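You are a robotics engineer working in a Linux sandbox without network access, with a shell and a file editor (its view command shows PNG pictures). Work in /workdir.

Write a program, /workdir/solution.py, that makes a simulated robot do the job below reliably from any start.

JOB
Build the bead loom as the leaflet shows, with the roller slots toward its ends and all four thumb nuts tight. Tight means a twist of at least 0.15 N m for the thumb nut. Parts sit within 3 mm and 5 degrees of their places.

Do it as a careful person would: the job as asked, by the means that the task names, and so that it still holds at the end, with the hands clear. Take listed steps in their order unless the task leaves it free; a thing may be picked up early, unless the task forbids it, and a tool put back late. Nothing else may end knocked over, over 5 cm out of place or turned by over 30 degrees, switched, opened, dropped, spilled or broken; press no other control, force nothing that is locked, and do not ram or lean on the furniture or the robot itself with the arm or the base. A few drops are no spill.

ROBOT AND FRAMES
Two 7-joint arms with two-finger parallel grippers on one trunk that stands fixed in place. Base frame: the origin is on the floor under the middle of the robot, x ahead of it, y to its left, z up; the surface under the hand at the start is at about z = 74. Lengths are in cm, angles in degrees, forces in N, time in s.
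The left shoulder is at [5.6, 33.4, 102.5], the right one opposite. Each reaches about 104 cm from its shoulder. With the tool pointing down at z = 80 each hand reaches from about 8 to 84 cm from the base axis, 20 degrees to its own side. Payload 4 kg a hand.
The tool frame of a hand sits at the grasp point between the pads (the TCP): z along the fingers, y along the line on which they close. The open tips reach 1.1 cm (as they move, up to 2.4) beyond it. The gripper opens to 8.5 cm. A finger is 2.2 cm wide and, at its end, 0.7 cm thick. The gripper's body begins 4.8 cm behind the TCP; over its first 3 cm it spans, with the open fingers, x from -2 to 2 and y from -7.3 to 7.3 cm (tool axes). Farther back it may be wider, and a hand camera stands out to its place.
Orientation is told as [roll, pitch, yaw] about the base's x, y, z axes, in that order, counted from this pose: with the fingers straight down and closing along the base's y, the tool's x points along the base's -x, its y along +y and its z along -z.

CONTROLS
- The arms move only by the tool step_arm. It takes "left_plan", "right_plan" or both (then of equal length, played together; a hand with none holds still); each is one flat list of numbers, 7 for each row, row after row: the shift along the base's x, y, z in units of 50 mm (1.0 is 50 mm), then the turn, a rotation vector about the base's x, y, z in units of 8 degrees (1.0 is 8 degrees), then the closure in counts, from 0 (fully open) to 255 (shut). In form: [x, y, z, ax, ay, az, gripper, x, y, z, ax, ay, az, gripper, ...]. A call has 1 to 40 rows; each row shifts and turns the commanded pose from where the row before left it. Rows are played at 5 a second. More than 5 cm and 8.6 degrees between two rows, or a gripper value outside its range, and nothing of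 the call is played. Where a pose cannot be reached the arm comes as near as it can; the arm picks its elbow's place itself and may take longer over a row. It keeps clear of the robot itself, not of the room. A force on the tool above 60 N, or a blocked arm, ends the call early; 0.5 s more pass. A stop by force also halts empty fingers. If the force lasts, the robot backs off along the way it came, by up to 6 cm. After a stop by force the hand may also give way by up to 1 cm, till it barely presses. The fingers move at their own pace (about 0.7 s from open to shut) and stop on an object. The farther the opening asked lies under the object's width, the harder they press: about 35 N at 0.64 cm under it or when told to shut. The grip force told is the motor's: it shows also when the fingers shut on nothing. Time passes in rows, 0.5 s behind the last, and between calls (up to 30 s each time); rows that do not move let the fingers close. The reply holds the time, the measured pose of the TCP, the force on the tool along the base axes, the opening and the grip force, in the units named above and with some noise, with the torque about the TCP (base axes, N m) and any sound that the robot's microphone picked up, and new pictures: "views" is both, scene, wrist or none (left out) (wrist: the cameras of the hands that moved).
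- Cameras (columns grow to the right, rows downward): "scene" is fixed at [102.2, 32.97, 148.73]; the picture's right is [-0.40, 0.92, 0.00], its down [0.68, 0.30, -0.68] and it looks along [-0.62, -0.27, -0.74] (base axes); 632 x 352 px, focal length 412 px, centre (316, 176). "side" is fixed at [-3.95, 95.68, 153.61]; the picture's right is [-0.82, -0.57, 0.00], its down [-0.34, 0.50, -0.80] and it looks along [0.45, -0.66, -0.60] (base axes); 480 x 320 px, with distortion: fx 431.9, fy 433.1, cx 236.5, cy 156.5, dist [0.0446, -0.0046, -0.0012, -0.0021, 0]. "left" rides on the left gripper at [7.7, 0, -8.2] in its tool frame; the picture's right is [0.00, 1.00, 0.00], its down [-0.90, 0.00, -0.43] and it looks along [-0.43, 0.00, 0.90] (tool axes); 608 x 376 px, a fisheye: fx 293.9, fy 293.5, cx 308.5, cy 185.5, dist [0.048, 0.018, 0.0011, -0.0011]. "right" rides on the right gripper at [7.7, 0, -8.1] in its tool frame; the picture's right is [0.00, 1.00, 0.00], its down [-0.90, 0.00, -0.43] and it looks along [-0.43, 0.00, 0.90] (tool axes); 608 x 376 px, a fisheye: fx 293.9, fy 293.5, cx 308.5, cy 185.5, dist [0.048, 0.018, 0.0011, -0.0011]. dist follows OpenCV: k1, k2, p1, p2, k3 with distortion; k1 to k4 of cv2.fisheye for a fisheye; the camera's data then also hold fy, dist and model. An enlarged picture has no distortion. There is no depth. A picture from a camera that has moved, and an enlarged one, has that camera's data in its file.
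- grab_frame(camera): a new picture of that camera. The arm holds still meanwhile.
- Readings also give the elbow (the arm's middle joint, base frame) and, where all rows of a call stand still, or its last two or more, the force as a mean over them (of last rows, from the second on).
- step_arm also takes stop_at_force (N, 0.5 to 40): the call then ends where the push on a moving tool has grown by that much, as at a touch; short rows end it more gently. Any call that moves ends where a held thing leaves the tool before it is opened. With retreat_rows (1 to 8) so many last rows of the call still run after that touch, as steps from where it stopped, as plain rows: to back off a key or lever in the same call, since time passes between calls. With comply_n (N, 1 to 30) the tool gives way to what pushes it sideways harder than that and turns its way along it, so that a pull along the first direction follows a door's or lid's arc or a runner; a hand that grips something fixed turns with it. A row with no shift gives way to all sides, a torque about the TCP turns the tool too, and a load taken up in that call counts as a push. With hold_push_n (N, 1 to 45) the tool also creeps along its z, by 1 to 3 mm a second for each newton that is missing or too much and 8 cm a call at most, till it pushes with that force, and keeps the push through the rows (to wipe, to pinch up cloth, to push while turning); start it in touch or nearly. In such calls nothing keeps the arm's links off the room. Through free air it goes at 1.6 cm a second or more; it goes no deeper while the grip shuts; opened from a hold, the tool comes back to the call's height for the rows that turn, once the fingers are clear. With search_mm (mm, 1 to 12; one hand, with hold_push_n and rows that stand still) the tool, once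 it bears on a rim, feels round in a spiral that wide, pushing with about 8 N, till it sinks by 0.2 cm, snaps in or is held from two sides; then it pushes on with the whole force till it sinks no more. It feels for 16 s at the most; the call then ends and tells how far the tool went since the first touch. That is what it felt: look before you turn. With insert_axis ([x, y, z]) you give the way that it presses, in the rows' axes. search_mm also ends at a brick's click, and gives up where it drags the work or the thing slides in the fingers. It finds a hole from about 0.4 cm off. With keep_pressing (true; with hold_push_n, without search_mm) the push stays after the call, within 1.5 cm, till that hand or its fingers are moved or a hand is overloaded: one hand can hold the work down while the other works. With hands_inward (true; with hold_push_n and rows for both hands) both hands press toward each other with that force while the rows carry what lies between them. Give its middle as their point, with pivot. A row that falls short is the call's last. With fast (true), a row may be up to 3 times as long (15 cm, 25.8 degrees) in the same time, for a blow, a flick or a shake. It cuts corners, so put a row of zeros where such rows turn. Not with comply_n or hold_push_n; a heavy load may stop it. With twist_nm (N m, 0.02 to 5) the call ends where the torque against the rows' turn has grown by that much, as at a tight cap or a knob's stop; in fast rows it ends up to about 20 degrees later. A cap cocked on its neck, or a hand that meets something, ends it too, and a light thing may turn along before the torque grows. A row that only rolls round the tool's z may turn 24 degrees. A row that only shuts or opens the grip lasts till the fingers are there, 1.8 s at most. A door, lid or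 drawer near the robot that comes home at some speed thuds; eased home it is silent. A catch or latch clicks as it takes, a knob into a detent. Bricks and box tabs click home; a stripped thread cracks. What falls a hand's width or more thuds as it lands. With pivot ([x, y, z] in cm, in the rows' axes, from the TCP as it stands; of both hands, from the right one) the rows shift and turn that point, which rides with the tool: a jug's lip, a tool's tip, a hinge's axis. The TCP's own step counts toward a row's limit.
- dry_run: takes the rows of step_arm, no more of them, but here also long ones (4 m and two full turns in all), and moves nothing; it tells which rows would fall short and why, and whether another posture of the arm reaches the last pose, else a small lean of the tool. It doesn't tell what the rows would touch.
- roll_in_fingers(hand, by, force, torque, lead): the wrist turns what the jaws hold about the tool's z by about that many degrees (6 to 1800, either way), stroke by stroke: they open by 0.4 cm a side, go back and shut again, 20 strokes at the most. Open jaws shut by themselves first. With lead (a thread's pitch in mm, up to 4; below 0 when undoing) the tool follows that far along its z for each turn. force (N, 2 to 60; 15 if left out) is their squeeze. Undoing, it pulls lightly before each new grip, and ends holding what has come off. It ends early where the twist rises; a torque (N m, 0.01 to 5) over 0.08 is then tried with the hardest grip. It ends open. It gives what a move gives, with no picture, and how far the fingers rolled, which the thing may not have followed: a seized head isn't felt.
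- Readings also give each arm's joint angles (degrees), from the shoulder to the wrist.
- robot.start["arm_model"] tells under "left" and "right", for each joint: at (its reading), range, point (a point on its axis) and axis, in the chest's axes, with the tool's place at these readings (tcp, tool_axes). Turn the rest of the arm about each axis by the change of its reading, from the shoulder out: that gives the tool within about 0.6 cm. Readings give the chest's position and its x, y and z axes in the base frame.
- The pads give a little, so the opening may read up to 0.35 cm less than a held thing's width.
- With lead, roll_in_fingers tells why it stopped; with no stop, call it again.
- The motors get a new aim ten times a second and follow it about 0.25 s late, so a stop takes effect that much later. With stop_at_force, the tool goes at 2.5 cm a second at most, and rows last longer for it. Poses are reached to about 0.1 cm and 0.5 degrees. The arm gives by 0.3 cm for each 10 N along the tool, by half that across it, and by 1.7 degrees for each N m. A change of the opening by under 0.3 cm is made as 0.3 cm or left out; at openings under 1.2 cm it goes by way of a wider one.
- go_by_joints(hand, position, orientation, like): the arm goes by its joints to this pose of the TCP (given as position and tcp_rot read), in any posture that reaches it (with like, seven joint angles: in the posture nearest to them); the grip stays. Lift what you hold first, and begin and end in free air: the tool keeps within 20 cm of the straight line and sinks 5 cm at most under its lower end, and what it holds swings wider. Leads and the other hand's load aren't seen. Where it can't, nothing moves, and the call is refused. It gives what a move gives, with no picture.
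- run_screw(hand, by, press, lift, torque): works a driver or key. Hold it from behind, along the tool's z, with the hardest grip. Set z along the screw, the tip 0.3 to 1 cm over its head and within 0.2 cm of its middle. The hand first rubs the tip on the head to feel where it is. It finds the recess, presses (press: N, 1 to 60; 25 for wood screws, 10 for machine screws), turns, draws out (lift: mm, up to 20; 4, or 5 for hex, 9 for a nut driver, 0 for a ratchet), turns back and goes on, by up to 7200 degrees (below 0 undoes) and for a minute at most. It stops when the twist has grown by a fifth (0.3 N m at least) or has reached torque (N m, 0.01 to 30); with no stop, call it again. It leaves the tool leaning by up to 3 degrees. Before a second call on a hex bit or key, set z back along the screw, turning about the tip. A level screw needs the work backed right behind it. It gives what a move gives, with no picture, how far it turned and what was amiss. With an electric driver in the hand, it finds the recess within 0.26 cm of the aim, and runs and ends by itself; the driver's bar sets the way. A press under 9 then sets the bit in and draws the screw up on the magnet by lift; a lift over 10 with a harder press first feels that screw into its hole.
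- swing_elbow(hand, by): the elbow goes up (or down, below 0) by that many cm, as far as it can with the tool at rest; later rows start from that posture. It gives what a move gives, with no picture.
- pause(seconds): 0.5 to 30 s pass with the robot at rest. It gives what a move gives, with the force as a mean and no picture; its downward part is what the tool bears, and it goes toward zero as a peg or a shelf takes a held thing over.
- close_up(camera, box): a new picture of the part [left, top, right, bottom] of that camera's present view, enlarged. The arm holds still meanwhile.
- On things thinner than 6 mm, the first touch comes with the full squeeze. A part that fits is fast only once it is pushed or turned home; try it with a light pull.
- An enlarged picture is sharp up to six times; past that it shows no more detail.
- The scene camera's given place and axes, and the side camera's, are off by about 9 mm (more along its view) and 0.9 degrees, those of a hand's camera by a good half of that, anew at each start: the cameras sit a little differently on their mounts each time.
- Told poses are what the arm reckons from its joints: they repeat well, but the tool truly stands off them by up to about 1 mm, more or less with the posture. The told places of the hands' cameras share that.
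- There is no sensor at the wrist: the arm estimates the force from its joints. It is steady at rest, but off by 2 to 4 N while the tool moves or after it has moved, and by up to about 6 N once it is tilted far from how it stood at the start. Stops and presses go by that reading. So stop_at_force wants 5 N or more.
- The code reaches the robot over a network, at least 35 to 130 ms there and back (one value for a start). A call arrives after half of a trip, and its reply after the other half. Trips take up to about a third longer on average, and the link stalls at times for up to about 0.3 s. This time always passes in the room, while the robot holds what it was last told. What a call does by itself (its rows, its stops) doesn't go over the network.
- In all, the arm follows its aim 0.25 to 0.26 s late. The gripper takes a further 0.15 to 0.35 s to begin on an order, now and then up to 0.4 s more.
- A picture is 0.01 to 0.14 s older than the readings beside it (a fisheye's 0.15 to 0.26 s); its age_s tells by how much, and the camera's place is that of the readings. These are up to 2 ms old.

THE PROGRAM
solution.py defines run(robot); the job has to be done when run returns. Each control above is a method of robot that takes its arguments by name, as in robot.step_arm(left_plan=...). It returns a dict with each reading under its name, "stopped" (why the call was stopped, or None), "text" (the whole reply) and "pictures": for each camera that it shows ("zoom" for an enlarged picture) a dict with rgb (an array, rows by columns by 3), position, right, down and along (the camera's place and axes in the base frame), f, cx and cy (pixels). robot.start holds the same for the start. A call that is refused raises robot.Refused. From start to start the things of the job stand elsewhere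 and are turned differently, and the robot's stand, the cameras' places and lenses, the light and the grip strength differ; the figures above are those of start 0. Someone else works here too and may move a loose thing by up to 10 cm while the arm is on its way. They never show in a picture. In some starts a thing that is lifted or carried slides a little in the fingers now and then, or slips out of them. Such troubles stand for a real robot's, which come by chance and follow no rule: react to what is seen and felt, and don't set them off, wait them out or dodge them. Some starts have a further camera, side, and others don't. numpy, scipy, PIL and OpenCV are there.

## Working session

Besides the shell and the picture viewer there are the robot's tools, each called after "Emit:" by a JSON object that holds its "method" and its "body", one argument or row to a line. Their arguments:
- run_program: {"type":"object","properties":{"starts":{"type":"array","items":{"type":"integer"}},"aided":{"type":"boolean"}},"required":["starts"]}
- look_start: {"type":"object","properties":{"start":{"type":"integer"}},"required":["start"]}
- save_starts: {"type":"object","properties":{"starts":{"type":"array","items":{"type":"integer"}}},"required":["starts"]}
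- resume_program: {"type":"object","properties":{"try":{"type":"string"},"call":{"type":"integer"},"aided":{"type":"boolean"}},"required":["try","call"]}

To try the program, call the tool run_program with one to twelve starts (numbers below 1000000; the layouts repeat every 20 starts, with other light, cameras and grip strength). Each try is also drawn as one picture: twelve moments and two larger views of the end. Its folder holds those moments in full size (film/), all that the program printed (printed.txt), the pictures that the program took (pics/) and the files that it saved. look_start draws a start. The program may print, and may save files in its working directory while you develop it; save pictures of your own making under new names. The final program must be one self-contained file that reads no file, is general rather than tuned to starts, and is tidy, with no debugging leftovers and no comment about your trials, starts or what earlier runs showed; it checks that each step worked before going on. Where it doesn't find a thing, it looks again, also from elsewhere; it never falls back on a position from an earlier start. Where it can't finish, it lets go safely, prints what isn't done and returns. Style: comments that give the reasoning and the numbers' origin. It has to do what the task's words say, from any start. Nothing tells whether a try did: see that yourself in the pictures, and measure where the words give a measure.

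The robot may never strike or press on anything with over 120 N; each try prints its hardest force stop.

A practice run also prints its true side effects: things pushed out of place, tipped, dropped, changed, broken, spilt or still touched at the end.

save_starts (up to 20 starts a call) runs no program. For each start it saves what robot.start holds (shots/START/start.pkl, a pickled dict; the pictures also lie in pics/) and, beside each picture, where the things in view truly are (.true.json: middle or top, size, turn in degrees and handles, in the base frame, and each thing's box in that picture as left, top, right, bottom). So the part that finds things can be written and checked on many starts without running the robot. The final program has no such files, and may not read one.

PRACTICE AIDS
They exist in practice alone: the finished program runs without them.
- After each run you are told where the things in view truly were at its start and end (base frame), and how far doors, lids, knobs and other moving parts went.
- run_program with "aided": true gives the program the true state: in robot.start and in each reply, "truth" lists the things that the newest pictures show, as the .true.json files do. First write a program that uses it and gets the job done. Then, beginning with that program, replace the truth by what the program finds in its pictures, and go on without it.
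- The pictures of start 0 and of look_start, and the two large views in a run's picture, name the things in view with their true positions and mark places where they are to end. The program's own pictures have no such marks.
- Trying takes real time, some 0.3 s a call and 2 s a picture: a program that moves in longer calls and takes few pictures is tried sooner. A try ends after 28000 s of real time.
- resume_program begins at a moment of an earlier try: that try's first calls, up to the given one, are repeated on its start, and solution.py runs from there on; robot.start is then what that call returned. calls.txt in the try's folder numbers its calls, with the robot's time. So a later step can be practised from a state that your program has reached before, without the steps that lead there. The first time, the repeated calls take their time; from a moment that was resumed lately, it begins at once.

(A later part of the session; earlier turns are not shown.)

```bash
cd /workdir; cat src/a_geom.py src/b_view.py
```

```text
"""Builds the bead loom: four cheeks with their slots outward, two rollers, two combs, four thumb nuts.

Everything is found with the hands' cameras, by laying the edges of measured shapes on the pictures. The cameras are
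first calibrated on the loom's base. Each part is then steered into its seat by pictures that show part and seat
together, is let down by touch, and is looked at once more where it sits. The nuts are run down in strokes of the
wrist until the twist rises. Whatever goes otherwise than meant raises Trouble; the robot then looks round, finds the
part however it lies, sets it down and takes it anew if it has to be turned, and goes on.
"""
from contextlib import suppress
from functools import cached_property, lru_cache, partial
from itertools import product

import cv2
import numpy as np
from scipy.optimize import least_squares, linear_sum_assignment
from scipy.spatial.transform import Rotation

X, Y, UP = np.eye(3)


class Trouble(Exception):
    """Something went otherwise than meant, near this point if one is known. A fresh look and a new try may cure it."""

    def __init__(self, what, near=None):
        super().__init__(what)
        self.near = near


# ---------------------------------------------------------------------------
# Poses: 4 x 4 matrices, lengths in cm, angles in degrees
# ---------------------------------------------------------------------------

def pose(position=(0, 0, 0), axes=None):
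    T = np.eye(4)
    T[:3, 3] = position
    if axes is not None:
        T[:3, :3] = axes
    return T


def turn(x=0.0, y=0.0, z=0.0):
    """The pose that only turns, by this rotation vector."""
    return pose(axes=cv2.Rodrigues(np.radians([float(x), float(y), float(z)]))[0])


def shift(x=0.0, y=0.0, z=0.0):
    return pose((x, y, z))


def nudge(six):
    """A small motion: three shifts, then a rotation vector."""
    return shift(*six[:3]) @ turn(*six[3:6])


def inverse(T):
    return np.linalg.inv(T)


def rigid(T):
    """The pose with its axes squared up again, so that rounding errors don't pile up along a chain of fits."""
    return pose(T[:3, 3], Rotation.from_matrix(T[:3, :3]).as_matrix())


def apply(T, points):
    return np.asarray(points, float) @ T[:3, :3].T + T[:3, 3]


def turn_between(A, B):
    """The rotation vector, in base axes, that takes A's axes to B's."""
    return Rotation.from_matrix(B[:3, :3] @ A[:3, :3].T).as_rotvec(degrees=True)


def gap(A, B):
    """How far two poses lie apart: (cm, degrees)."""
    return norm(A[:3, 3] - B[:3, 3]), norm(turn_between(A, B))


def norm(v):
    return float(np.linalg.norm(v))


def unit(v):
    return v / np.maximum(np.linalg.norm(v, axis=-1, keepdims=True), 1e-12)


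def bearing(v):
    return np.degrees(np.arctan2(v[..., 1], v[..., 0]))


def wrap(degrees):
    return (degrees + 180.0) % 360.0 - 180.0


def angle(a, b):
    """The angle between unit vectors."""
    return np.degrees(np.arccos(np.clip((a * b).sum(-1), -1, 1)))


# ---------------------------------------------------------------------------
# Shapes: the edges that a camera can see, and convex solids that hide them
# ---------------------------------------------------------------------------

class Shape:
    """edges: rows of (end, end, normal, normal, (sharp, 0, 0)); solids: arrays of planes (n, d), inside n.p <= d."""

    def __init__(self, edges=(), solids=(), corners=()):
        self.edges = np.array(edges, float).reshape(-1, 5, 3)
        self.solids = list(solids)
        self.corners = np.array(corners, float).reshape(-1, 3)

    def __add__(self, other):
        return Shape(np.vstack([self.edges, other.edges]), self.solids + other.solids,
                     np.vstack([self.corners, other.corners]))

    def moved(self, T):
        edges = self.edges.copy()
        edges[:, :2] = apply(T, edges[:, :2])
        edges[:, 2:4] = edges[:, 2:4] @ T[:3, :3].T
        solids = []
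        for planes in self.solids:
            n = planes[:, :3] @ T[:3, :3].T
            solids.append(np.c_[n, planes[:, 3] + n @ T[:3, 3]])
        return Shape(edges, solids, apply(T, self.corners))

    def contains(self, points, margin=0.0):
        """Which points lie in one of the solids, or within the margin of it."""
        return np.any([(points @ s[:, :3].T - s[:, 3]).max(1) < margin for s in self.solids], axis=0)

    def only_edges(self):
        return Shape(self.edges)

    def only_solids(self):
        return Shape((), self.solids, self.corners)


def loft(rings, smooth=False):
    """A body through outlines of equally many corners, each counter-clockwise about the way they are stacked.

    Its solid is right only if it is convex. Smooth sides show just where they form the silhouette.
    """
    rings = np.array(rings, float)
    axis = unit(rings[-1].mean(0) - rings[0].mean(0))
    ahead = np.roll(rings, -1, 1)
    sides = unit(np.cross(ahead[:-1] - rings[:-1], rings[1:] - rings[:-1]))
    caps = np.broadcast_to(axis, rings[0].shape)
    faces = [-caps, *sides, caps]
    edges = []
    for k in range(len(rings)):
        for i in range(rings.shape[1]):
            edges.append([rings[k, i], ahead[k, i], faces[k][i], faces[k + 1][i], (1, 0, 0)])
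            if k < len(sides):
                edges.append([rings[k, i], rings[k + 1, i], sides[k, i - 1], sides[k, i], (not smooth, 0, 0)])
    normals = np.vstack([sides.reshape(-1, 3), -axis, axis])
    through = np.vstack([rings[:-1].reshape(-1, 3), rings[0, 0], rings[-1, 0]])
    return Shape(edges, [np.c_[normals, (normals * through).sum(1)]], rings.reshape(-1, 3))


def box(x, y, z):
    """A block over three (from, to) spans."""
    return loft([oblong(x, y, h) for h in z])


def lathe(profile, sides=32):
    """A round or many-sided body about z, from (radius, height) pairs."""
    a = np.arange(sides) * 2 * np.pi / sides
    return loft([np.c_[r * np.cos(a), r * np.sin(a), np.full(sides, h)] for r, h in profile], smooth=True)


def plate(outline, thickness):
    """A plate about y = 0 from a counter-clockwise outline in (x, z)."""
    return loft([[(x, y, z) for x, z in outline] for y in (thickness / 2, -thickness / 2)])


def rim(points, normal=UP):
    """The edge of a hole in a face, or of a picture on it."""
    points = np.array(points, float)
    return Shape([[a, b, normal, normal, (1, 0, 0)] for a, b in zip(points, np.roll(points, -1, 0))])


def oblong(x, y, z):
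    return [(x[0], y[0], z), (x[1], y[0], z), (x[1], y[1], z), (x[0], y[1], z)]


def circle(x, y, z, radius, sides=20):
    a = np.arange(sides) * 2 * np.pi / sides
    return np.c_[x + radius * np.cos(a), y + radius * np.sin(a), np.full(sides, z)]


def stacked(solids):
    """All planes of the solids, and the row at which each solid's planes begin."""
    return np.concatenate(solids), np.cumsum([0] + [len(s) for s in solids[:-1]])


def hidden(eye, points, solids, slack=0.06):
    """Which points have a solid between them and the eye. The slack keeps a point from hiding behind its own face."""
    if len(solids) and len(points):
        # Most solids drop out at once: the eye and the points' whole bounding box lie outside one of their faces.
        (planes, firsts), low, high = stacked(solids), points.min(0), points.max(0)
        nearest = (planes[:, :3] @ (low + high) - np.abs(planes[:, :3]) @ (high - low)) / 2
        aside = np.logical_or.reduceat(np.minimum(nearest, planes[:, :3] @ eye) > planes[:, 3] - 0.004, firsts)
        solids = [solids[i] for i in np.flatnonzero(~aside)]
    if not len(solids) or not len(points):
        return np.zeros(len(points), bool)
    (planes, firsts), ray = stacked(solids), points - eye
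    rate = ray @ planes[:, :3].T
    rate[np.abs(rate) < 1e-9] = 1e-9
    t = (planes[:, 3] - 0.004 - planes[:, :3] @ eye) / rate
    enter = np.maximum.reduceat(np.where(rate < 0, t, 0), firsts, axis=1)
    leave = np.minimum.reduceat(np.where(rate > 0, t, 1), firsts, axis=1)
    return ((enter < leave) & (enter < 1 - slack / np.linalg.norm(ray, axis=1, keepdims=True))).any(1)


def edge_points(shape, eye, spacing):
    """Points along the shape's edges that it doesn't hide from the eye itself, and the edges' directions there."""
    a, b, n1, n2, flags = shape.edges.transpose(1, 0, 2)
    sight = unit(eye - (a + b) / 2)
    f1, f2 = (n1 * sight).sum(1), (n2 * sight).sum(1)
    shown = np.where(flags[:, 0] > 0, np.maximum(f1, f2) > 0.02, f1 * f2 < 0)
    a, b = a[shown], b[shown]
    length = np.linalg.norm(b - a, axis=1)
    marks = np.arange(spacing / 2, length.sum(), spacing)
    ends = np.cumsum(length)
    which = np.searchsorted(ends, marks)
    along = (b - a)[which] / length[which, None]
    points = b[which] - along * (ends[which] - marks)[:, None]
    seen = ~hidden(eye, points, shape.solids)
    return points[seen], along[seen]


# ---------------------------------------------------------------------------
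# Pictures, and fitting shapes to their edges
# ---------------------------------------------------------------------------

def told_pose(picture):
    axes = np.column_stack([picture['right'], picture['down'], picture['along']])
    return pose(picture['position'], Rotation.from_matrix(axes).as_matrix())


class View:
    """A picture, its camera's pose and lens, and the solids of the hand that stand in its way."""

    def __init__(self, picture, camera, blockers=()):
        self.picture, self.rgb = picture, np.ascontiguousarray(picture['rgb'])
        self.height, self.width = self.rgb.shape[:2]
        self.pose = camera
        self.focal = np.array([picture['f'], picture.get('fy', picture['f'])], float)
        self.fisheye = picture['dist'] if picture.get('model') == 'fisheye' else None
        self.centre = np.array([picture['cx'], picture['cy']], float) - 0.5   # told from the first pixel's corner
        self.blockers = list(blockers)
        # Edges are sought in the square root of the brightness, so that those in shade count too.
        self.tones = cv2.GaussianBlur(16 * np.sqrt(self.rgb.astype(np.float32) + 4), (0, 0), 0.7)
        self.tensors = {}

    @property
    def eye(self):
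        return self.pose[:3, 3]

    def image_of(self, local):
        """Pixels of points given in the camera's own axes."""
        if self.fisheye is None:
            return self.centre + self.focal * local[..., :2] / np.maximum(local[..., 2:], 1e-3)
        radius = np.maximum(np.linalg.norm(local[..., :2], axis=-1, keepdims=True), 1e-9)
        off_axis = np.arctan2(radius, local[..., 2:])
        bent = off_axis * (1 + np.polyval([*self.fisheye[3::-1], 0], off_axis ** 2))
        return self.centre + self.focal * local[..., :2] * bent / radius

    def project(self, points):
        return self.image_of(apply(inverse(self.pose), points))

    def inside(self, pixels, margin=0):
        return ((pixels[..., 0] >= margin) & (pixels[..., 0] <= self.width - 1 - margin)
                & (pixels[..., 1] >= margin) & (pixels[..., 1] <= self.height - 1 - margin))

    def sees(self, points, others=()):
        return self.inside(self.project(points), 2) & ~hidden(self.eye, points, [*self.blockers, *others])

    def sample(self, image, pixels):
        """The image's values at an array of pixels of any shape; remap takes at most 32767 to a side."""
        flat = pixels.reshape(-1, 2).astype(np.float32)
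        block = np.concatenate([flat, np.zeros((128 - len(flat) % 128, 2), np.float32)]).reshape(-1, 128, 2)
        values = cv2.remap(image, block, None, cv2.INTER_LINEAR, borderMode=cv2.BORDER_REPLICATE)
        return values.reshape(-1, *image.shape[2:])[:len(flat)].reshape(*pixels.shape[:-1], *image.shape[2:])

    @cached_property
    def tints(self):
        """Masks of the kit's colours. They are told against the table's grey, which takes out the colour cast.

        The limits are logarithms of red over green and of green over blue, set wide round what each material shows.
        """
        r, g, b = np.log(cv2.GaussianBlur(self.rgb.astype(np.float32), (0, 0), 1) + 4).transpose(2, 0, 1)
        red, yellow = r - g, g - b
        grey = (np.abs(red) < 0.15) & (np.abs(yellow) < 0.15) & (g > np.log(70))
        if grey.any():
            red, yellow, g = (a - np.median(a[grey]) for a in (red, yellow, g))
        bright = np.exp(g)
        masks = {'grey': (np.abs(red) < 0.1) & (np.abs(yellow) < 0.11) & (bright > 0.4),
                 'teal': red < -0.2,
                 'brass': (yellow > 0.3) | (yellow > 0.08) & (bright > 1.4),    # a glint is nearly white
                 'light wood': (red > 0.06) & (yellow > 0.13) & (bright > 0.35),
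                 'dark wood': (red > 0.08) & (yellow < 0.33) & (bright < 0.95)}
        return {name: mask.astype(np.float32) for name, mask in masks.items()}

    def shows(self, colour, points):
        return self.sample(self.tints[colour], self.project(points)) > 0.4

    def steps(self, pixels, normals, reach):
        """How steeply the colour changes across each edge point, at whole pixels from -reach to reach."""
        offsets = np.arange(-reach - 1, reach + 2)
        line = pixels[:, None] + offsets[None, :, None] * normals[:, None]
        beside = normals[:, None, ::-1] * [1.5, -1.5]
        profile = sum(self.sample(self.tones, line + k * beside) for k in (-1, 0, 1)) / 3
        return np.linalg.norm(profile[:, 2:] - profile[:, :-2], axis=2) / 2

    def edge_tensor(self, blur):
        """For each pixel the products (xx, yy, xy) of the edge's unit normal, times how clear the edge is."""
        blur = max(round(2 * blur) / 2, 0.5)
        if blur not in self.tensors:
            gx, gy = (cv2.Sobel(self.tones, cv2.CV_32F, i, 1 - i, scale=1 / 8) for i in (1, 0))
            tensor = np.dstack([(gx * gx).sum(2), (gy * gy).sum(2), (gx * gy).sum(2)])
            tensor /= tensor[..., :1] + tensor[..., 1:2] + (CLEAR_EDGE * 0.7) ** 2
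            self.tensors[blur] = cv2.GaussianBlur(tensor, (0, 0), blur)
        return self.tensors[blur]


class Outline:
    """The visible edge points of one shape in one view."""

    def __init__(self, view, shape, T, others=(), spacing=0.0):
        self.view = view
        self.scale = view.focal[0] / norm(view.eye - T[:3, 3])   # pixels per cm
        self.thinning = max(spacing * self.scale / 5, 1)         # the points are 5 pixels apart, or spacing cm
        points, along = edge_points(shape, (view.eye - T[:3, 3]) @ T[:3, :3], 5 * self.thinning / self.scale)
        placed = apply(T, points)
        pixels, ahead = view.project([placed, placed + 0.01 * along @ T[:3, :3].T])
        tangent = ahead - pixels
        # An edge that points at the camera has no direction in the picture.
        keep = view.inside(pixels, 3) & (np.linalg.norm(tangent, axis=1) > 0.003 * self.scale)
        keep &= ~hidden(view.eye, placed, [*view.blockers, *others])
        self.points, self.pixels = points[keep], pixels[keep]
        self.normals = unit(tangent[keep])[:, ::-1] * [1, -1]

    def match(self, reach):
        """For each point the likeliest edge within reach: its offset in pixels, and a weight (0 for none)."""
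        if not len(self.points):
            return np.zeros(0), np.zeros(0)
        steep = self.view.steps(self.pixels, self.normals, reach + 1)
        before, middle, after = steep[:, :-2], steep[:, 1:-1], steep[:, 2:]
        offsets = np.arange(-reach, reach + 1)
        worth = np.where((middle >= before) & (middle > after) & (middle > FAINTEST_EDGE), middle, 0)
        worth = np.sqrt(np.minimum(worth, 4 * CLEAR_EDGE)) * np.exp(-(offsets / (0.9 * reach)) ** 2)
        rows, best = np.arange(len(worth)), worth.argmax(1)
        b, m, a = before[rows, best], middle[rows, best], after[rows, best]
        between = np.clip((a - b) / np.maximum(2 * (2 * m - a - b), 1e-6), -0.5, 0.5)
        return offsets[best] + between, np.where(worth[rows, best] > 0, np.minimum(m / CLEAR_EDGE, 1), 0)


FAINTEST_EDGE = 1.5    # tone steps per pixel: the grain of a plain face stays below this
CLEAR_EDGE = 6.0       # from here on an edge has full weight
LIKELY = 0.6           # a real thing shows at least this share of its edges
SURE = 0.82            # and a wrong pose less than this
```

```bash
cd /workdir; cat src/c_fit.py src/d_parts.py
```

```text
def adjust(terms, spread, reach, rounds=5):
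    """Finds the numbers x (zero at first, each about as uncertain as its spread) that lay shapes on their edges.

    A term is (view, shape, others, place); place(x) gives the camera's and the shape's pose. Edges are sought
    within reach (cm) at first and ever nearer then. Returns x, the edges' share that was found, and the outlines.
    """
    spread = np.asarray(spread, float)
    x = np.zeros(len(spread))
    for level in range(rounds + 1):
        outlines, offsets, weights, widths, slopes = [], [], [], [], []
        for view, shape, others, place in terms:
            view.pose, T = place(x)
            outline = Outline(view, shape, T, others)
            last = max(0.05 * outline.scale, 2.0)    # neither the shapes nor the pictures are truer than this
            first = max(reach * outline.scale, last)
            width = int(round(first * (last / first) ** min(level / (rounds - 1), 1)))
            offset, weight = outline.match(width)
            slope = np.zeros((len(offset), len(x)))
            for i, step in enumerate(1e-3 * np.eye(len(x))):
                camera, moved = place(x + step)
                pixels = view.image_of(apply(inverse(camera) @ moved, outline.points))
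                slope[:, i] = ((pixels - outline.pixels) * outline.normals).sum(1) / 1e-3
            outlines.append(outline)
            offsets.append(offset), weights.append(weight), slopes.append(slope)
            widths.append(np.full(len(offset), width))
        offset, weight, width, slope = map(np.concatenate, (offsets, weights, widths, slopes))
        if len(offset) < 12:
            return x, 0.0, outlines
        if level == rounds:
            return x, float(np.mean(np.minimum(2 * weight, 1) * (np.abs(offset) < 0.65 * width))), outlines
        step = np.zeros(len(x))
        for tolerance in (1.0, 0.6, 0.4, 0.3, 0.3):
            # Points far off the fit belong to other edges and lose their say. Neighbouring points share
            # their errors, so each counts as if it were good to just 1.5 pixels.
            say = weight / (1 + ((slope @ step - offset) / (tolerance * width + 0.3)) ** 2) ** 2 / 1.5 ** 2
            step = np.linalg.solve(slope.T @ (slope * say[:, None]) + np.diag(spread ** -2.0),
                                   slope.T @ (say * offset) - x / spread ** 2)
        x = x + step


class Match:
    """A shape's pose as fitted, the share of its edges that was found there, and on how many points that rests."""

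    def __init__(self, T, share, outlines):
        self.pose, self.share, self.outlines = rigid(T), share, outlines
        self.count = sum(len(o.points) for o in outlines)
        # Chance alone finds up to half of any outline, so only what lies beyond that speaks for the shape.
        self.evidence = self.count * (share - 0.5)
        self.likely = share > LIKELY and self.count >= 20

    def share_within(self, slack):
        """The share of the edges that is found within slack cm: the measure for a shape whose parts have play."""
        weights = [outline.match(max(round(slack * outline.scale), 2))[1] for outline in self.outlines]
        return np.minimum(2 * np.concatenate(weights), 1).sum() / max(self.count, 20)


def refine(views, shape, guess, spread, reach, others=(), frame=None):
    """Fits a pose near the guess. The spread (3 shifts, 3 turns) is told in frame; if left out, level at the guess."""
    frame = pose(guess[:3, 3]) if frame is None else frame
    rest = inverse(frame) @ guess
    terms = [(v, shape, others, lambda x, camera=v.pose: (camera, frame @ nudge(x) @ rest)) for v in views]
    x, share, outlines = adjust(terms, spread, reach)
    return Match(frame @ nudge(x) @ rest, share, outlines)


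def support(view, shape, guess, moves, blur, others=()):
    """How well a picture's edges back each of many moved copies of the guess: the mean, and over how many points.

    moves is a stack of poses that act in the base frame; blur (cm) is about half the step between them.
    """
    outline = Outline(view, shape, guess, others, 2 * blur)
    every = max(1, len(outline.points) // 80)
    points, normals = apply(guess, outline.points[::every]), outline.normals[::every]
    if len(points) < 6:
        return np.zeros(len(moves)), 0
    local = inverse(view.pose) @ moves
    pixels = view.image_of(points @ local[:, :3, :3].transpose(0, 2, 1) + local[:, None, :3, 3])
    tensor = view.sample(view.edge_tensor(blur * outline.scale), pixels)
    across = (tensor * np.c_[normals ** 2, 2 * normals.prod(1)]).sum(2)
    along = tensor[..., 0] + tensor[..., 1] - across
    return ((across - 0.5 * along) * view.inside(pixels)).mean(1), len(outline.points) * outline.thinning


def sweep(views, shape, guess, moves, blur, others=(), best=3):
    """Of many moved copies of the guess, the few distinct ones that the pictures back best."""
    backing = sum(np.multiply(*support(view, shape, guess, moves, blur, others)) for view in views)
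    probes = apply(guess, shape.corners[:: max(1, len(shape.corners) // 8)])
    chosen = []
    for i in np.argsort(-backing)[:300]:
        if all(np.abs(apply(moves[i], probes) - apply(moves[j], probes)).max() > 5 * blur for j in chosen):
            chosen.append(i)
            if len(chosen) == best:
                break
    return [moves[i] @ guess for i in chosen]


def grid(frame, spans, steps):
    """Moves over +-spans (3 shifts, 3 turns) in the given frame, as poses that act in the base frame."""
    ranges = [np.arange(-np.ceil(s / d), np.ceil(s / d) + 1) * d for s, d in zip(spans, steps)]
    six = np.stack(np.meshgrid(*ranges, indexing='ij'), -1).reshape(-1, 6)
    moves = np.tile(np.eye(4), (len(six), 1, 1))
    moves[:, :3, :3] = Rotation.from_rotvec(six[:, 3:], degrees=True).as_matrix()
    moves[:, :3, 3] = six[:, :3]
    return frame @ moves @ inverse(frame)


def locate(views, shape, guess, spans, spread, others=(), frame=None):
    """Searches +-spans round the guess (3 shifts, 3 turns, in frame) and fits the shape where it matches best."""
    frame = pose(guess[:3, 3]) if frame is None else frame
    radius = np.linalg.norm(apply(inverse(frame) @ guess, shape.corners), axis=1).max()
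    step = 0.1
    while True:
        steps = np.array([step] * 3 + [np.degrees(1.5 * step / radius)] * 3)
        if np.prod(2 * np.ceil(np.asarray(spans) / steps) + 1) < 6000:
            break
        step *= 1.15
    starts = sweep(views, shape, guess, grid(frame, spans, steps), step / 2, others)
    fits = [refine(views, shape, T, spread, max(1.5 * step, 0.2), others, T @ inverse(guess) @ frame) for T in starts]
    return max(fits, key=lambda match: match.share * min(1.0, match.count / max(fits[0].count, 1)) ** 0.5)


# ---------------------------------------------------------------------------
# The kit and what stands round it, measured in enlarged pictures
# ---------------------------------------------------------------------------

MORTISE_X, MORTISE_Y = 10.8, 4.0          # the mortises' middles, from the base's middle
BASE_TOP = 2.0
CHEEK_TOP, TENON, STUD = 6.0, 1.2, 1.8    # over the shoulder, under it, and over the cheek's top
SLOT_X, STUD_X = 1.6, -1.6                # along the cheek, from its middle
SLOT_DEPTH = 2.4
ROLLER_RADIUS, NECK_RADIUS = 1.2, 0.4
COMB_TOP, SPRING_TOP = 1.1, 1.8
NUT_TOP, NUT_FLATS = 2.0, 2.6
FIRST_THREAD = 0.6                        # over its seat a nut meets its thread, which has a pitch of 0.1 cm


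def base_shape():
    """Origin under its middle, x along it."""
    shape = box((-15, 15), (-6.2, 6.2), (0, BASE_TOP))
    for x, y in product((-MORTISE_X, MORTISE_X), (-MORTISE_Y, MORTISE_Y)):
        shape += rim(oblong((x - 2.05, x + 2.05), (y - 0.65, y + 0.65), BASE_TOP))
    return shape


def cheek_shape():
    """Origin in the middle of its shoulder, x toward the slot. The tenon gets no edges: mostly it is sunk."""
    top, floor, near, far = CHEEK_TOP, CHEEK_TOP - SLOT_DEPTH, SLOT_X - 0.475, SLOT_X + 0.475
    prong = [(3.2, 0), (3.2, top - 0.8), (2.8, top), (far + 0.2, top), (far, top - 0.3)]
    back = [(near, top - 0.3), (near - 0.2, top), (-3.2, top), (-3.2, 0)]
    shape = plate([*prong, (far, floor), (near, floor), *back], 1.2).only_edges()
    for piece in ([*prong, (far, 0)], [(near, 0), *back], [(-3.2, 0), (3.2, 0), (3.2, floor), (-3.2, floor)]):
        shape += plate(piece, 1.2).only_solids()
    stud = lathe([(0.29, top), (0.29, top + STUD - 0.1), (0.2, top + STUD)], 16).moved(shift(STUD_X))
    return shape + stud + box((-2, 2), (-0.6, 0.6), (-TENON, 0)).only_solids()


def roller_shape():
    """Origin in its middle, x along it."""
    def drum(start, end):
        r = ROLLER_RADIUS
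        return lathe([(r - 0.1, start), (r, start + 0.1), (r, end - 0.1), (r - 0.1, end)], 24)
    end = lathe([(NECK_RADIUS, 3.25), (NECK_RADIUS, 4.75)], 16) + drum(4.75, 6.0)
    return (drum(-3.25, 3.25) + end + end.moved(turn(180))).moved(turn(y=90))


def comb_shape():
    """Origin under its middle, x along it. The spring has no steady outline and only hides things."""
    shape = box((-5.3, 5.3), (-1, 1), (0, COMB_TOP))
    for x in (-MORTISE_Y, MORTISE_Y):
        shape += rim(circle(x, 0, COMB_TOP, 0.39)) + rim(circle(x, 0, 0, 0.39), -UP)
    return shape + box((-2.4, 2.4), (-0.35, 0.35), (COMB_TOP, SPRING_TOP)).only_solids()


def nut_shape():
    """Origin under its hub, x and y across flats of its twelve-sided head."""
    head = lathe([(1.35, 0.9), (1.35, NUT_TOP - 0.11), (1.2, NUT_TOP)], 12).moved(turn(z=15))
    return head + lathe([(0.8, 0), (0.8, 0.9)], 20) + rim(circle(0, 0, 0, 0.33), -UP)


LEAFLET_FACE = turn(y=-60)    # its x runs up the sheet, which leans back by 30 degrees


def leaflet_shape():
    """Origin in the middle of its foot, x to its back. The clearest edges are those of its view from above."""
    sheet = box((0, 30.3), (-21, 21), (-0.3, 0)) + rim(oblong((3.9, 9.6), (-19.3, -5.7), 0))
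    stand = plate([(0.5, 0), (19.5, 0), (15.3, 26)], 40).only_solids()
    return sheet.moved(LEAFLET_FACE) + stand


class Kind:
    """One sort of thing.

    marks: points of it that show its colour, the first near its middle.
    rests: the ways it lies on a level face at z = 0, each as (pose, flips, yaws). flips counts the quarter turns
           to the way it is built in; yaws is the range of turns about the vertical that look different.
    twins: the turns that leave it as it is.
    holds: where the pads can take it, each as (point, closing axis, width, how far the tips pass the point, cost).
           The cost is for a hold that is far from the middle or small; most of those are for a fallen part.
    entry: how far it has to be over its seat to hang free of everything.
    extra: what hands have to keep clear of besides its shape.
    """

    def __init__(self, name, shape, colour, marks, rests, twins=(np.eye(4),), holds=(), entry=0.0, extra=Shape()):
        self.name, self.shape, self.colour, self.marks = name, shape, colour, np.array(marks, float)
        self.rests, self.twins, self.holds, self.entry, self.bulk = rests, twins, holds, entry, shape + extra
        self.radius = np.linalg.norm((shape.corners - self.marks[0])[:, :2], axis=1).max()

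    @cached_property
    def probes(self):
        """Where it can bear on something: its corners, and for a part also points along its edges, 0.8 cm apart."""
        along = [np.linspace(a, b, int(norm(b - a) / 0.8) + 2) for a, b in self.shape.edges[:, :2] if self.holds]
        points = np.vstack([self.shape.corners, *along])
        return points[np.unique(np.round(points / 0.8), axis=0, return_index=True)[1]]

    def flips(self, T):
        """The quarter turns that a part at this pose is from the way it is built in."""
        ups = [(twin[:3, :3] @ rest[2, :3], flips) for rest, flips, _ in self.rests for twin in self.twins]
        return max(ups, key=lambda up: up[0] @ T[2, :3])[1]


AS_IT_IS = [(np.eye(4), 0, (0, 180))]

BASE = Kind('base', base_shape(), 'light wood', [(0, 0, 2), *oblong((-6, 6), (-5, 5), 2), (14, 0, 2), (-14, 0, 2)],
            AS_IT_IS)
RACK = Kind('cheek rack', box((-11, 11), (-3.6, 3.6), (0, 1.7)), 'dark wood',
            [(0, 0, 1), *oblong((-10.3, 10.3), (-3.4, 3.4), 1), *oblong((-5.6, 5.6), (-3.4, 3.4), 1)], AS_IT_IS)
REST = Kind('roller rest', box((-6, 6), (-6.5, 6.5), (0, 0.6)), 'dark wood',
            [(0, 0, 0.6), *oblong((-5, 5), (-5.5, 5.5), 0.6)], AS_IT_IS,
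            extra=box((-4.7, 4.7), (-4.7, 4.7), (0, 1.0)))    # its rails, whichever way they run
LEAFLET = Kind('leaflet', leaflet_shape(), 'light wood',
               apply(LEAFLET_FACE, [(6.7, -12.5, 0), *oblong((5, 8.5), (-15, -10), 0), (6.7, 3, 0), (19, 15, 0)]),
               [(np.eye(4), 0, (-45, 45))],    # it is there to be read, so it faces the robot
               extra=plate([(-0.8, 0), (20, 0), (15, 27.4)], 43.4))    # 0.7 cm more, since its outline is faint

CHEEK = Kind('cheek', cheek_shape(), 'light wood', [(0, 0, 3), *oblong((-2.5, 2.6), (0, 0), 5)[:2], (0, 0, 5.5)],
             [(shift(z=TENON), 0, (0, 360)),
              (shift(z=0.6) @ turn(90), 1, (0, 360)), (shift(z=0.6) @ turn(-90), 1, (0, 360)),
              (shift(z=3.2) @ turn(y=90), 1, (0, 360)), (shift(z=3.2) @ turn(y=-90), 1, (0, 360))],
             holds=[((0, 0, 4.2), Y, 1.2, 1.55, 0), ((0, 0, 3.6), X, 6.4, 0.8, 1.5), ((0, 0, 1.4), X, 6.4, 0.8, 2),
                    ((0, 0, 2.4), UP, CHEEK_TOP + TENON, 0.45, 3), ((-3.3, 0, 3), UP, CHEEK_TOP, 0.45, 4),
                    ((3.3, 0, 3), UP, CHEEK_TOP, 0.45, 5), ((0, 0, -1.3), X, 4.0, 0.45, 4),    # the tenon
                    ((STUD_X, 0, 7.35), X, 0.58, 0.45, 4)],                                    # the stud
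             entry=TENON)
ROLLER = Kind('roller', roller_shape(), 'dark wood', [(0, 0, 0), (2.5, 0, 0), (-2.5, 0, 0), (5.4, 0, 0), (-5.4, 0, 0)],
              [(shift(z=ROLLER_RADIUS), 0, (0, 180)), (shift(z=6) @ turn(y=90), 1, (0, 1))],
              twins=(np.eye(4), turn(z=180)),
              holds=[((x, 0, 0), Y, 2 * ROLLER_RADIUS, 0.95, 0.4 * x) for x in (0, 1, 2, 5.2)]
              + [((0, 0, 0.9), X, 6.5, 0.25, 4)],    # from within its necks, which needs no room beside it
              entry=SLOT_DEPTH - NECK_RADIUS + ROLLER_RADIUS)
COMB = Kind('comb', comb_shape(), 'teal',
            [(0, 0, 0.5), *oblong((-3, 3), (-0.6, 0.6), 0.5), (4.9, 0, 0.5), (-4.9, 0, 0.5)],
            [(np.eye(4), 0, (0, 180)), (shift(z=5.3) @ turn(y=90), 1, (0, 360)),
             (shift(z=1) @ turn(90), 2, (0, 360)), (shift(z=1.45) @ turn(135), 2, (0, 360)),
             (shift(z=SPRING_TOP) @ turn(180), 2, (0, 180))],
            twins=(np.eye(4), turn(z=180)),
            holds=[((x, 0, 0.55), Y, 2.0, 0.35, 0.4 * x) for x in (0, 1.5, 3.8, 5.2)]
            + [((x, 0, 0.55), UP, COMB_TOP, 0.6, 0.4 * x) for x in (4.1, 5.2)]
            + [((x, 0, 0.55), unit(Y - UP), 2.2, 0.85, 3 + 0.4 * x) for x in (0, 2, 4.1)],    # tilted on its spring
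            entry=STUD)
NUT = Kind('thumb nut', nut_shape(), 'brass', [(0, 0, 1.4), *oblong((-0.5, 0.5), (-0.5, 0.5), 1.4)],
           [(np.eye(4), 0, (0, 30)), (shift(z=NUT_FLATS / 2) @ turn(y=90), 1, (0, 360)),
            (shift(z=0.7) @ turn(y=60), 1, (0, 360)), (shift(z=NUT_TOP) @ turn(180), 2, (0, 30))],
           twins=[turn(z=a) for a in range(0, 360, 30)],
           holds=[((0, 0, 1.45), Y, NUT_FLATS, 1.1, 0), ((0, 0, 1), UP, NUT_TOP, 0.9, 2)],
           entry=STUD - COMB_TOP - FIRST_THREAD)


class Thing:
    """A thing at a pose. A part that is in doubt has to be inspected from nearby before it is taken."""

    def __init__(self, kind, T, in_doubt=False):
        self.kind, self.pose, self.in_doubt = kind, T, in_doubt

    @property
    def shape(self):
        return self.kind.shape.moved(self.pose)

    @property
    def middle(self):
        return apply(self.pose, self.kind.marks[0])


def solids_of(things):
    return [solid for thing in things for solid in thing.shape.solids]


class Seat:
    """A place in the loom, told in the base's frame. It is done once its part was seen to sit right (a nut: tight)."""

    def __init__(self, kind, T):
        self.kind, self.pose, self.filled, self.done = kind, T, False, False
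        self.landing = shift(z=FIRST_THREAD if kind is NUT else 0) @ T    # where the part comes to rest when let down

    def misfit(self, T):
        """How far a part at T, told in the base's frame, is from sitting here: (cm, degrees).

        Nothing sinks below its seat: 0.3 cm that way are the error in depth of a look from above. A nut may be
        anywhere on its thread, and so small a thing shows its tilt only to 2 degrees. A roller may be rolled any
        way, and lie either way round like a comb.
        """
        off = inverse(self.pose) @ T
        beside = norm(off[:3, 3] - UP * np.clip(off[2, 3], -0.3, self.landing[2, 3] - self.pose[2, 3]))
        if self.kind is NUT:
            return beside, angle(off[:3, 2], UP) - 2
        if self.kind is ROLLER:
            return beside, min(angle(off[:3, 0], X), angle(off[:3, 0], -X))
        return beside, min(gap(off, twin)[1] for twin in self.kind.twins)


def seats():
    """All twelve, in the leaflet's order. One end is the other turned round, with the slots toward the outside."""
    shoulder = BASE_TOP + 0.05    # the parts are seen to ride this much over what bears them
    top = shoulder + CHEEK_TOP
    one_end = {CHEEK: [shift(MORTISE_X, y, shoulder) for y in (-MORTISE_Y, MORTISE_Y)],
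               ROLLER: [shift(MORTISE_X + SLOT_X, 0, top - SLOT_DEPTH + NECK_RADIUS) @ turn(z=90)],
               COMB: [shift(MORTISE_X + STUD_X, 0, top) @ turn(z=90)],
               NUT: [shift(MORTISE_X + STUD_X, y, top + COMB_TOP) for y in (-MORTISE_Y, MORTISE_Y)]}
    return [Seat(kind, turn(z=end) @ T) for kind, poses in one_end.items() for end in (0, 180) for T in poses]
```

```bash
cd /workdir; cat src/e_hand.py
```

```text
# ---------------------------------------------------------------------------
# A hand
# ---------------------------------------------------------------------------

FINGERS_DOWN = pose(axes=np.diag([-1.0, 1.0, -1.0]))
FULLY_OPEN = 8.52
STILL = np.zeros(6)


def tool(position, yaw, pitch=0.0):
    """A tool pose. At yaw 0 the camera is on the robot's side; a positive pitch turns its view toward straight down."""
    return pose(position) @ turn(z=yaw) @ turn(y=pitch) @ FINGERS_DOWN


def yaw_of(T):
    """The turn about the vertical that is left once the tool's lean is taken out."""
    R = T[:3, :3] @ FINGERS_DOWN[:3, :3]
    return float(np.degrees(np.arctan2(R[1, 0] - R[0, 1], R[0, 0] + R[1, 1])))


def lean_of(T):
    return angle(T[..., :3, 2], -UP)


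def tip_reach(width):
    """How far the finger tips lie beyond the TCP at an opening; the pads were measured in the hand's own pictures."""
    return float(np.interp(width, [0, 1.33, 2.83, 5.24, 7.0, 8.53], [2.37, 2.35, 2.27, 1.97, 1.55, 1.06]))


def pads(width):
    """The two pads in the tool frame: 3.75 x 2.18 x 0.67 cm, with the tips' corners rounded by 0.49."""
    tip, a = tip_reach(width), np.radians(np.linspace(0, 90, 5))
    corner = np.c_[0.6 + 0.49 * np.cos(a), tip - 0.49 + 0.49 * np.sin(a)]
    pad = plate([(-1.09, tip - 3.75), (1.09, tip - 3.75), *corner, *(corner[::-1] * [-1, 1])], 0.67)
    ends = pad.edges[:, :2]
    pad.edges[(np.ptp(ends[..., 1], axis=1) > 0.1) & (ends[:, 0, 2] > tip - 1), 4, 0] = 0    # no edges in the rounding
    pad = pad.moved(shift(y=width / 2 + 0.335))
    return pad + pad.moved(turn(z=180))


def jaw_pieces(width, tip):
    """Both fingers and the palm as pairs of oblongs in the tool frame, measured in the other hand's pictures."""
    side = width / 2
    levels = [oblong((-half, half), span, z) for half, span, z in [
        (2.0, (0, 4.0), -10.2), (2.0, (0.5, 6.3 + side / 4), -7.6),                          # links
        (1.45, (side, side + 3.1), tip - 4.65), (1.1, (side, side + 1.3), tip - 3.75),       # knuckle
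        (1.1, (side, side + 1.25), tip - 0.65), (1.1, (side, side + 0.7), tip - 0.35),       # pad and its back
        (0.75, (side, side + 0.7), tip)]]
    finger = np.array(list(zip(levels, levels[1:])))
    return [*finger, *(finger * [-1, -1, 1]), np.array([oblong((-2, 2), (-3.8, 3.8), z) for z in (-10.2, -5.1)])]


@lru_cache(None)
def jaws(width):
    """Solids that enclose what the camera sees of its own hand, with 0.15 cm to spare."""
    pieces = jaw_pieces(width, tip_reach(width))
    return Shape((), [loft(piece).solids[0] + [0, 0, 0, 0.15] for piece in pieces])


@lru_cache(None)
def skin(opening, width):
    """Points on the outside of the whole hand at an opening, with the tips as far out as they come at width."""
    def faces(piece, spacing):
        points = np.array(piece, float)[:, [0, 1, 3, 2]].reshape(2, 2, 2, 3)
        for axis in range(3):
            first, last = np.split(points, 2, axis)
            count = int(np.linalg.norm(last - first, axis=-1).max() / spacing) + 2
            points = np.concatenate([first + t * (last - first) for t in np.linspace(0, 1, count)], axis)
        inner = np.zeros(points.shape[:3], bool)
        inner[1:-1, 1:-1, 1:-1] = True
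        return points[~inner]
    blocks = [((-4.5, 4.5), (-4.5, 4.5), (-36, -10.2)), ((-5.4, -3), (-2.5, 2.5), (-12.3, -8.3)),    # body
              ((6.5, 9.8), (-1.3, 1.3), (-12.7, -8)), ((3.3, 7.6), (-4.6, 4.6), (-17.2, -13.4))]     # camera
    return np.vstack([faces(p, 0.45 if p[0, 0, 2] > -4 else 0.9) for p in jaw_pieces(opening, tip_reach(width))]
                     + [faces([oblong(x, y, h) for h in z], 2.0) for x, y, z in blocks])


def way(A, B, spin, step, turn_step=8.0):
    """Poses along the straight line from A to B, turning by spin about the vertical; long ways ease in and out.

    The tool's lean doesn't go round with the spin, so that the wrist moves about straight as well.
    """
    first, last = (turn_between(tool(T[:3, 3], yaw_of(T)), T) for T in (A, B))
    count = int(np.ceil(max(gap(A, B)[0] / step, (abs(spin) + norm(last - first)) / turn_step, 1)))
    shares = np.ones(count) if count < 3 else np.r_[0.5, np.ones(count - 1), 0.5]
    return [pose(A[:3, 3] + t * (B[:3, 3] - A[:3, 3])) @ turn(*(first + t * (last - first)))
            @ tool((0, 0, 0), yaw_of(A) + t * spin) for t in np.cumsum(shares) / shares.sum()]


def rows_through(poses):
    return [np.r_[B[:3, 3] - A[:3, 3], turn_between(A, B)] for A, B in zip(poses, poses[1:])]


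class Hand:
    """One arm with its gripper and camera. load is the part that it holds, at its pose in the tool frame."""

    def __init__(self, robot, side):
        self.robot, self.side = robot, side
        self.sign = 1 if side == 'left' else -1
        self.closure, self.load, self.load_width = 0, None, None
        self.read(robot.start)
        self.aim = self.pose
        model = robot.start['arm_model'][side]
        joints = np.array(model['point']) + robot.start['chest position']
        self.shoulder = joints[1]
        self.upper_arm, self.lower_arm = norm(joints[3] - joints[1]), norm(joints[5] - joints[3])
        self.hand_length = norm(np.subtract(model['tcp'], model['point'][5]))
        self.lens = robot.start['pictures'][side]
        self.camera = inverse(self.pose) @ told_pose(self.lens)

    def read(self, reply):
        def value(name):
            return np.array(reply[f'{self.side}_{name}'], float)
        self.told = {'position': value('position').tolist(), 'orientation': value('tcp_rot').tolist()}
        axes = Rotation.from_euler('xyz', value('tcp_rot'), degrees=True).as_matrix()
        self.pose = pose(value('position'), axes) @ FINGERS_DOWN
        self.force, self.joints = value('contact_force'), value('joint angles')
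        self.width, self.squeeze = float(value('grip_width')), float(value('finger_force'))
        return reply

    # -- reach; these take one tool pose or a stack of them --

    def wrist(self, T):
        """From the shoulder to the wrist."""
        return T[..., :3, 3] - self.hand_length * T[..., :3, 2] - self.shoulder

    def forearm(self, T):
        """The way that the forearm points, with the elbow up."""
        wrist = self.wrist(T)
        span, along = np.linalg.norm(wrist, axis=-1, keepdims=True), unit(wrist)
        cos = np.clip((span ** 2 + self.lower_arm ** 2 - self.upper_arm ** 2) / (2 * span * self.lower_arm), -1, 1)
        return along * cos - unit(UP - along * along[..., 2:]) * np.sqrt(1 - cos ** 2)

    def winding(self, T):
        """How far the last joint is wound from its stop, 0 to 360 degrees.

        The stop lies where the camera points at the elbow. The elbow hangs outward, which is worth about 10 degrees.
        """
        return (self.sign * bearing(np.einsum('...i,...ij->...j', -self.forearm(T), T[..., :3, :3])) + 10) % 360

    def strain(self, T):
        """What a pose costs the arm: 0 if it is easy, infinite if it is out of reach."""
        span, longest = np.linalg.norm(self.wrist(T), axis=-1), self.upper_arm + self.lower_arm
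        bend, to_stop = angle(self.forearm(T), T[..., :3, 2]), np.abs(wrap(self.winding(T)))
        # The elbow folds to a span of 24.3 cm and the wrist bends by 117 degrees. A straight wrist swings wildly.
        # Beyond 24 cm on the other side the other hand is in the way.
        possible = ((span > 27) & (span < longest - 1.5) & (bend > 15) & (bend < 112) & (to_stop > 12)
                    & (self.sign * T[..., 1, 3] > -24) & (self.sign * (self.wrist(T) + self.shoulder)[..., 1] > -24))
        excess = [(span - longest + 6) / 4, (38 - span) / 8, (bend - 100) / 10, (35 - bend) / 10, (35 - to_stop) / 20]
        return np.where(possible, sum(np.maximum(e, 0) ** 2 for e in excess), np.inf)

    def spin(self, A, B):
        """The turn about the vertical that takes the tool from A, near where it is, to B without passing the stop."""
        wound = self.winding(A)
        wound += 360 * round((180 - self.joints[6] - wound) / 360)
        wanted = self.sign * (self.winding(B) - wound) + wrap(bearing(self.wrist(B)) - bearing(self.wrist(A)))
        return wanted + wrap(yaw_of(B) - yaw_of(A) - wanted)

    def plan_of(self, rows):
        plan = np.c_[np.array(rows) / [5, 5, 5, 8, 8, 8], np.full(len(rows), self.closure)]
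        return {f'{self.side}_plan': plan.ravel().tolist()}

    def can_reach(self, T):
        """The robot's own word on coming down to T from above."""
        above = shift(z=10) @ T
        rows = rows_through([self.aim, *way(self.aim, above, self.spin(self.aim, above), 15.0, 30.0), T])
        return f'{self.side} hand would fall short' not in self.robot.dry_run(**self.plan_of(rows))

    # -- moving --

    def play(self, rows, **options):
        """Plays rows of (shift, rotation vector), in as many calls as they need. Returns why it stopped, or None.

        Rows add to the commanded pose, which is not told, so it is counted along in aim. Joint friction keeps the
        tool up to 0.1 cm and 0.5 degrees off it, now this way and now that; so aim only leans toward the readings,
        and takes them over where the two have plainly parted.
        """
        for i in range(0, len(rows), 40):
            part = rows[i:i + 40]
            stopped = self.read(self.robot.step_arm(**self.plan_of(part), **options))['stopped']
            for row in part:
                self.aim = pose(self.aim[:3, 3] + row[:3], (turn(*row[3:]) @ self.aim)[:3, :3])
            (off, turned), free = gap(self.aim, self.pose), abs(self.force[2]) < 4
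            if stopped or off > (0.25 if free else 1.2) or turned > 1.5:
                self.aim = self.pose
            elif free and np.abs(part).sum() > 2:
                self.aim = pose(0.75 * self.aim[:3, 3] + 0.25 * self.pose[:3, 3],
                                (turn(*(0.25 * turn_between(self.aim, self.pose))) @ self.aim)[:3, :3])
            if self.load and self.width < self.load_width - 0.6:
                name = self.load.kind.name
                self.let_go(self.load_width + 0.6)    # lest the fingers catch it anew, by a corner
                raise Trouble(f'a {name} slipped out of the fingers', self.pose[:3, 3])
            if stopped:
                return stopped
        return None

    def follow(self, poses, **options):
        """Goes through the poses and comes to rest at the last."""
        if not (np.abs(poses[-1][:3, 3] - self.shoulder) < 110).all():
            raise Trouble('a reckoning led out of the room')
        stopped = self.play(rows_through([self.aim, *poses]) + [STILL], **options)
        off, turned = gap(self.pose, poses[-1])
        if off > 0.5 or turned > 3:
            raise Trouble(f'the {self.side} hand {"met something" if stopped else "fell short"}', self.pose[:3, 3])

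    def go(self, T, step=3.0, **options):
        """Moves straight to a pose nearby, turning the shorter way."""
        self.follow(way(self.aim, T, wrap(yaw_of(T) - yaw_of(self.aim)), step), **options)

    def feel_to(self, T, step, force):
        """Moves toward T until it touches. Returns whether it did."""
        rows = rows_through([self.aim, *way(self.aim, T, wrap(yaw_of(T) - yaw_of(self.aim)), step)])
        return self.play(rows + [STILL], stop_at_force=force) is not None

    def roll(self, degrees, step, **options):
        """Turns the upright tool about itself, counter-clockwise from above. Returns whether it was stopped."""
        count = int(np.ceil(abs(degrees) / step))
        return count > 0 and self.play([np.r_[0, 0, 0, 0, 0, degrees / count]] * count, **options) is not None

    @property
    def tangled(self):
        """The shoulder has two postures, a half turn apart in joints 1 and 3. One of them soon meets joint 1's stop."""
        return abs(self.joints[0]) > 100

    def untangle(self):
        """Changes to the shoulder's other posture if need be. The tool swings, so this is for free air."""
        if self.tangled and not self.load:
            like = [wrap(self.joints[0] + 180), -self.joints[1], wrap(self.joints[2] + 180), *self.joints[3:]]
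            with suppress(self.robot.Refused):
                self.read(self.robot.go_by_joints(hand=self.side, like=[float(q) for q in like], **self.told))
            self.aim = self.pose

    def open_to(self, width):
        """Sets the closure for the rows to come."""
        self.closure = int(np.clip(round(255 * (1 - width / FULLY_OPEN)), 0, 255))

    def grip(self, width):
        self.open_to(width)
        self.play([STILL] * 3)

    def let_go(self, width):
        self.load = None
        self.grip(width)

    def body(self):
        """Points on the hand and its load in the tool frame, for the opening that it has and for the one asked."""
        widths = {round(self.width * 2) / 2, round(2 * FULLY_OPEN * (1 - self.closure / 255)) / 2}
        return np.vstack([skin(w, w) for w in widths] + ([self.load.shape.corners] if self.load else []))

    # -- looking --

    def aimed_at(self, point, distance, yaw, pitch=0.0):
        """The tool pose that has this point in the middle of the camera's picture."""
        T = tool((0, 0, 0), yaw, pitch)
        T[:3, 3] = point - apply(T @ self.camera, [0, 0, distance])
        return T

    def view_of(self, picture):
        return View(picture, self.pose @ self.camera, jaws(round(self.width, 1)).moved(self.pose).solids)

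    def look(self):
        return self.view_of(self.robot.grab_frame(camera=self.side)['pictures'][self.side])

    def enlarge(self, low, high):
        reply = self.robot.close_up(camera=self.side, box=[int(v) for v in (*low, *high)])
        return self.view_of(reply['pictures']['zoom'])

    def look_closely(self, points, margin):
        """An enlarged picture of these points and margin cm round them."""
        wide = self.view_of(self.lens)
        pixels = wide.project(points)
        extra = margin * wide.focal[0] / np.linalg.norm(points - wide.eye, axis=1).min()
        low = np.clip(pixels.min(0) - extra, 0, [wide.width - 60, wide.height - 60])
        return self.enlarge(low, np.clip(pixels.max(0) + extra, low + 60, [wide.width, wide.height]))
```

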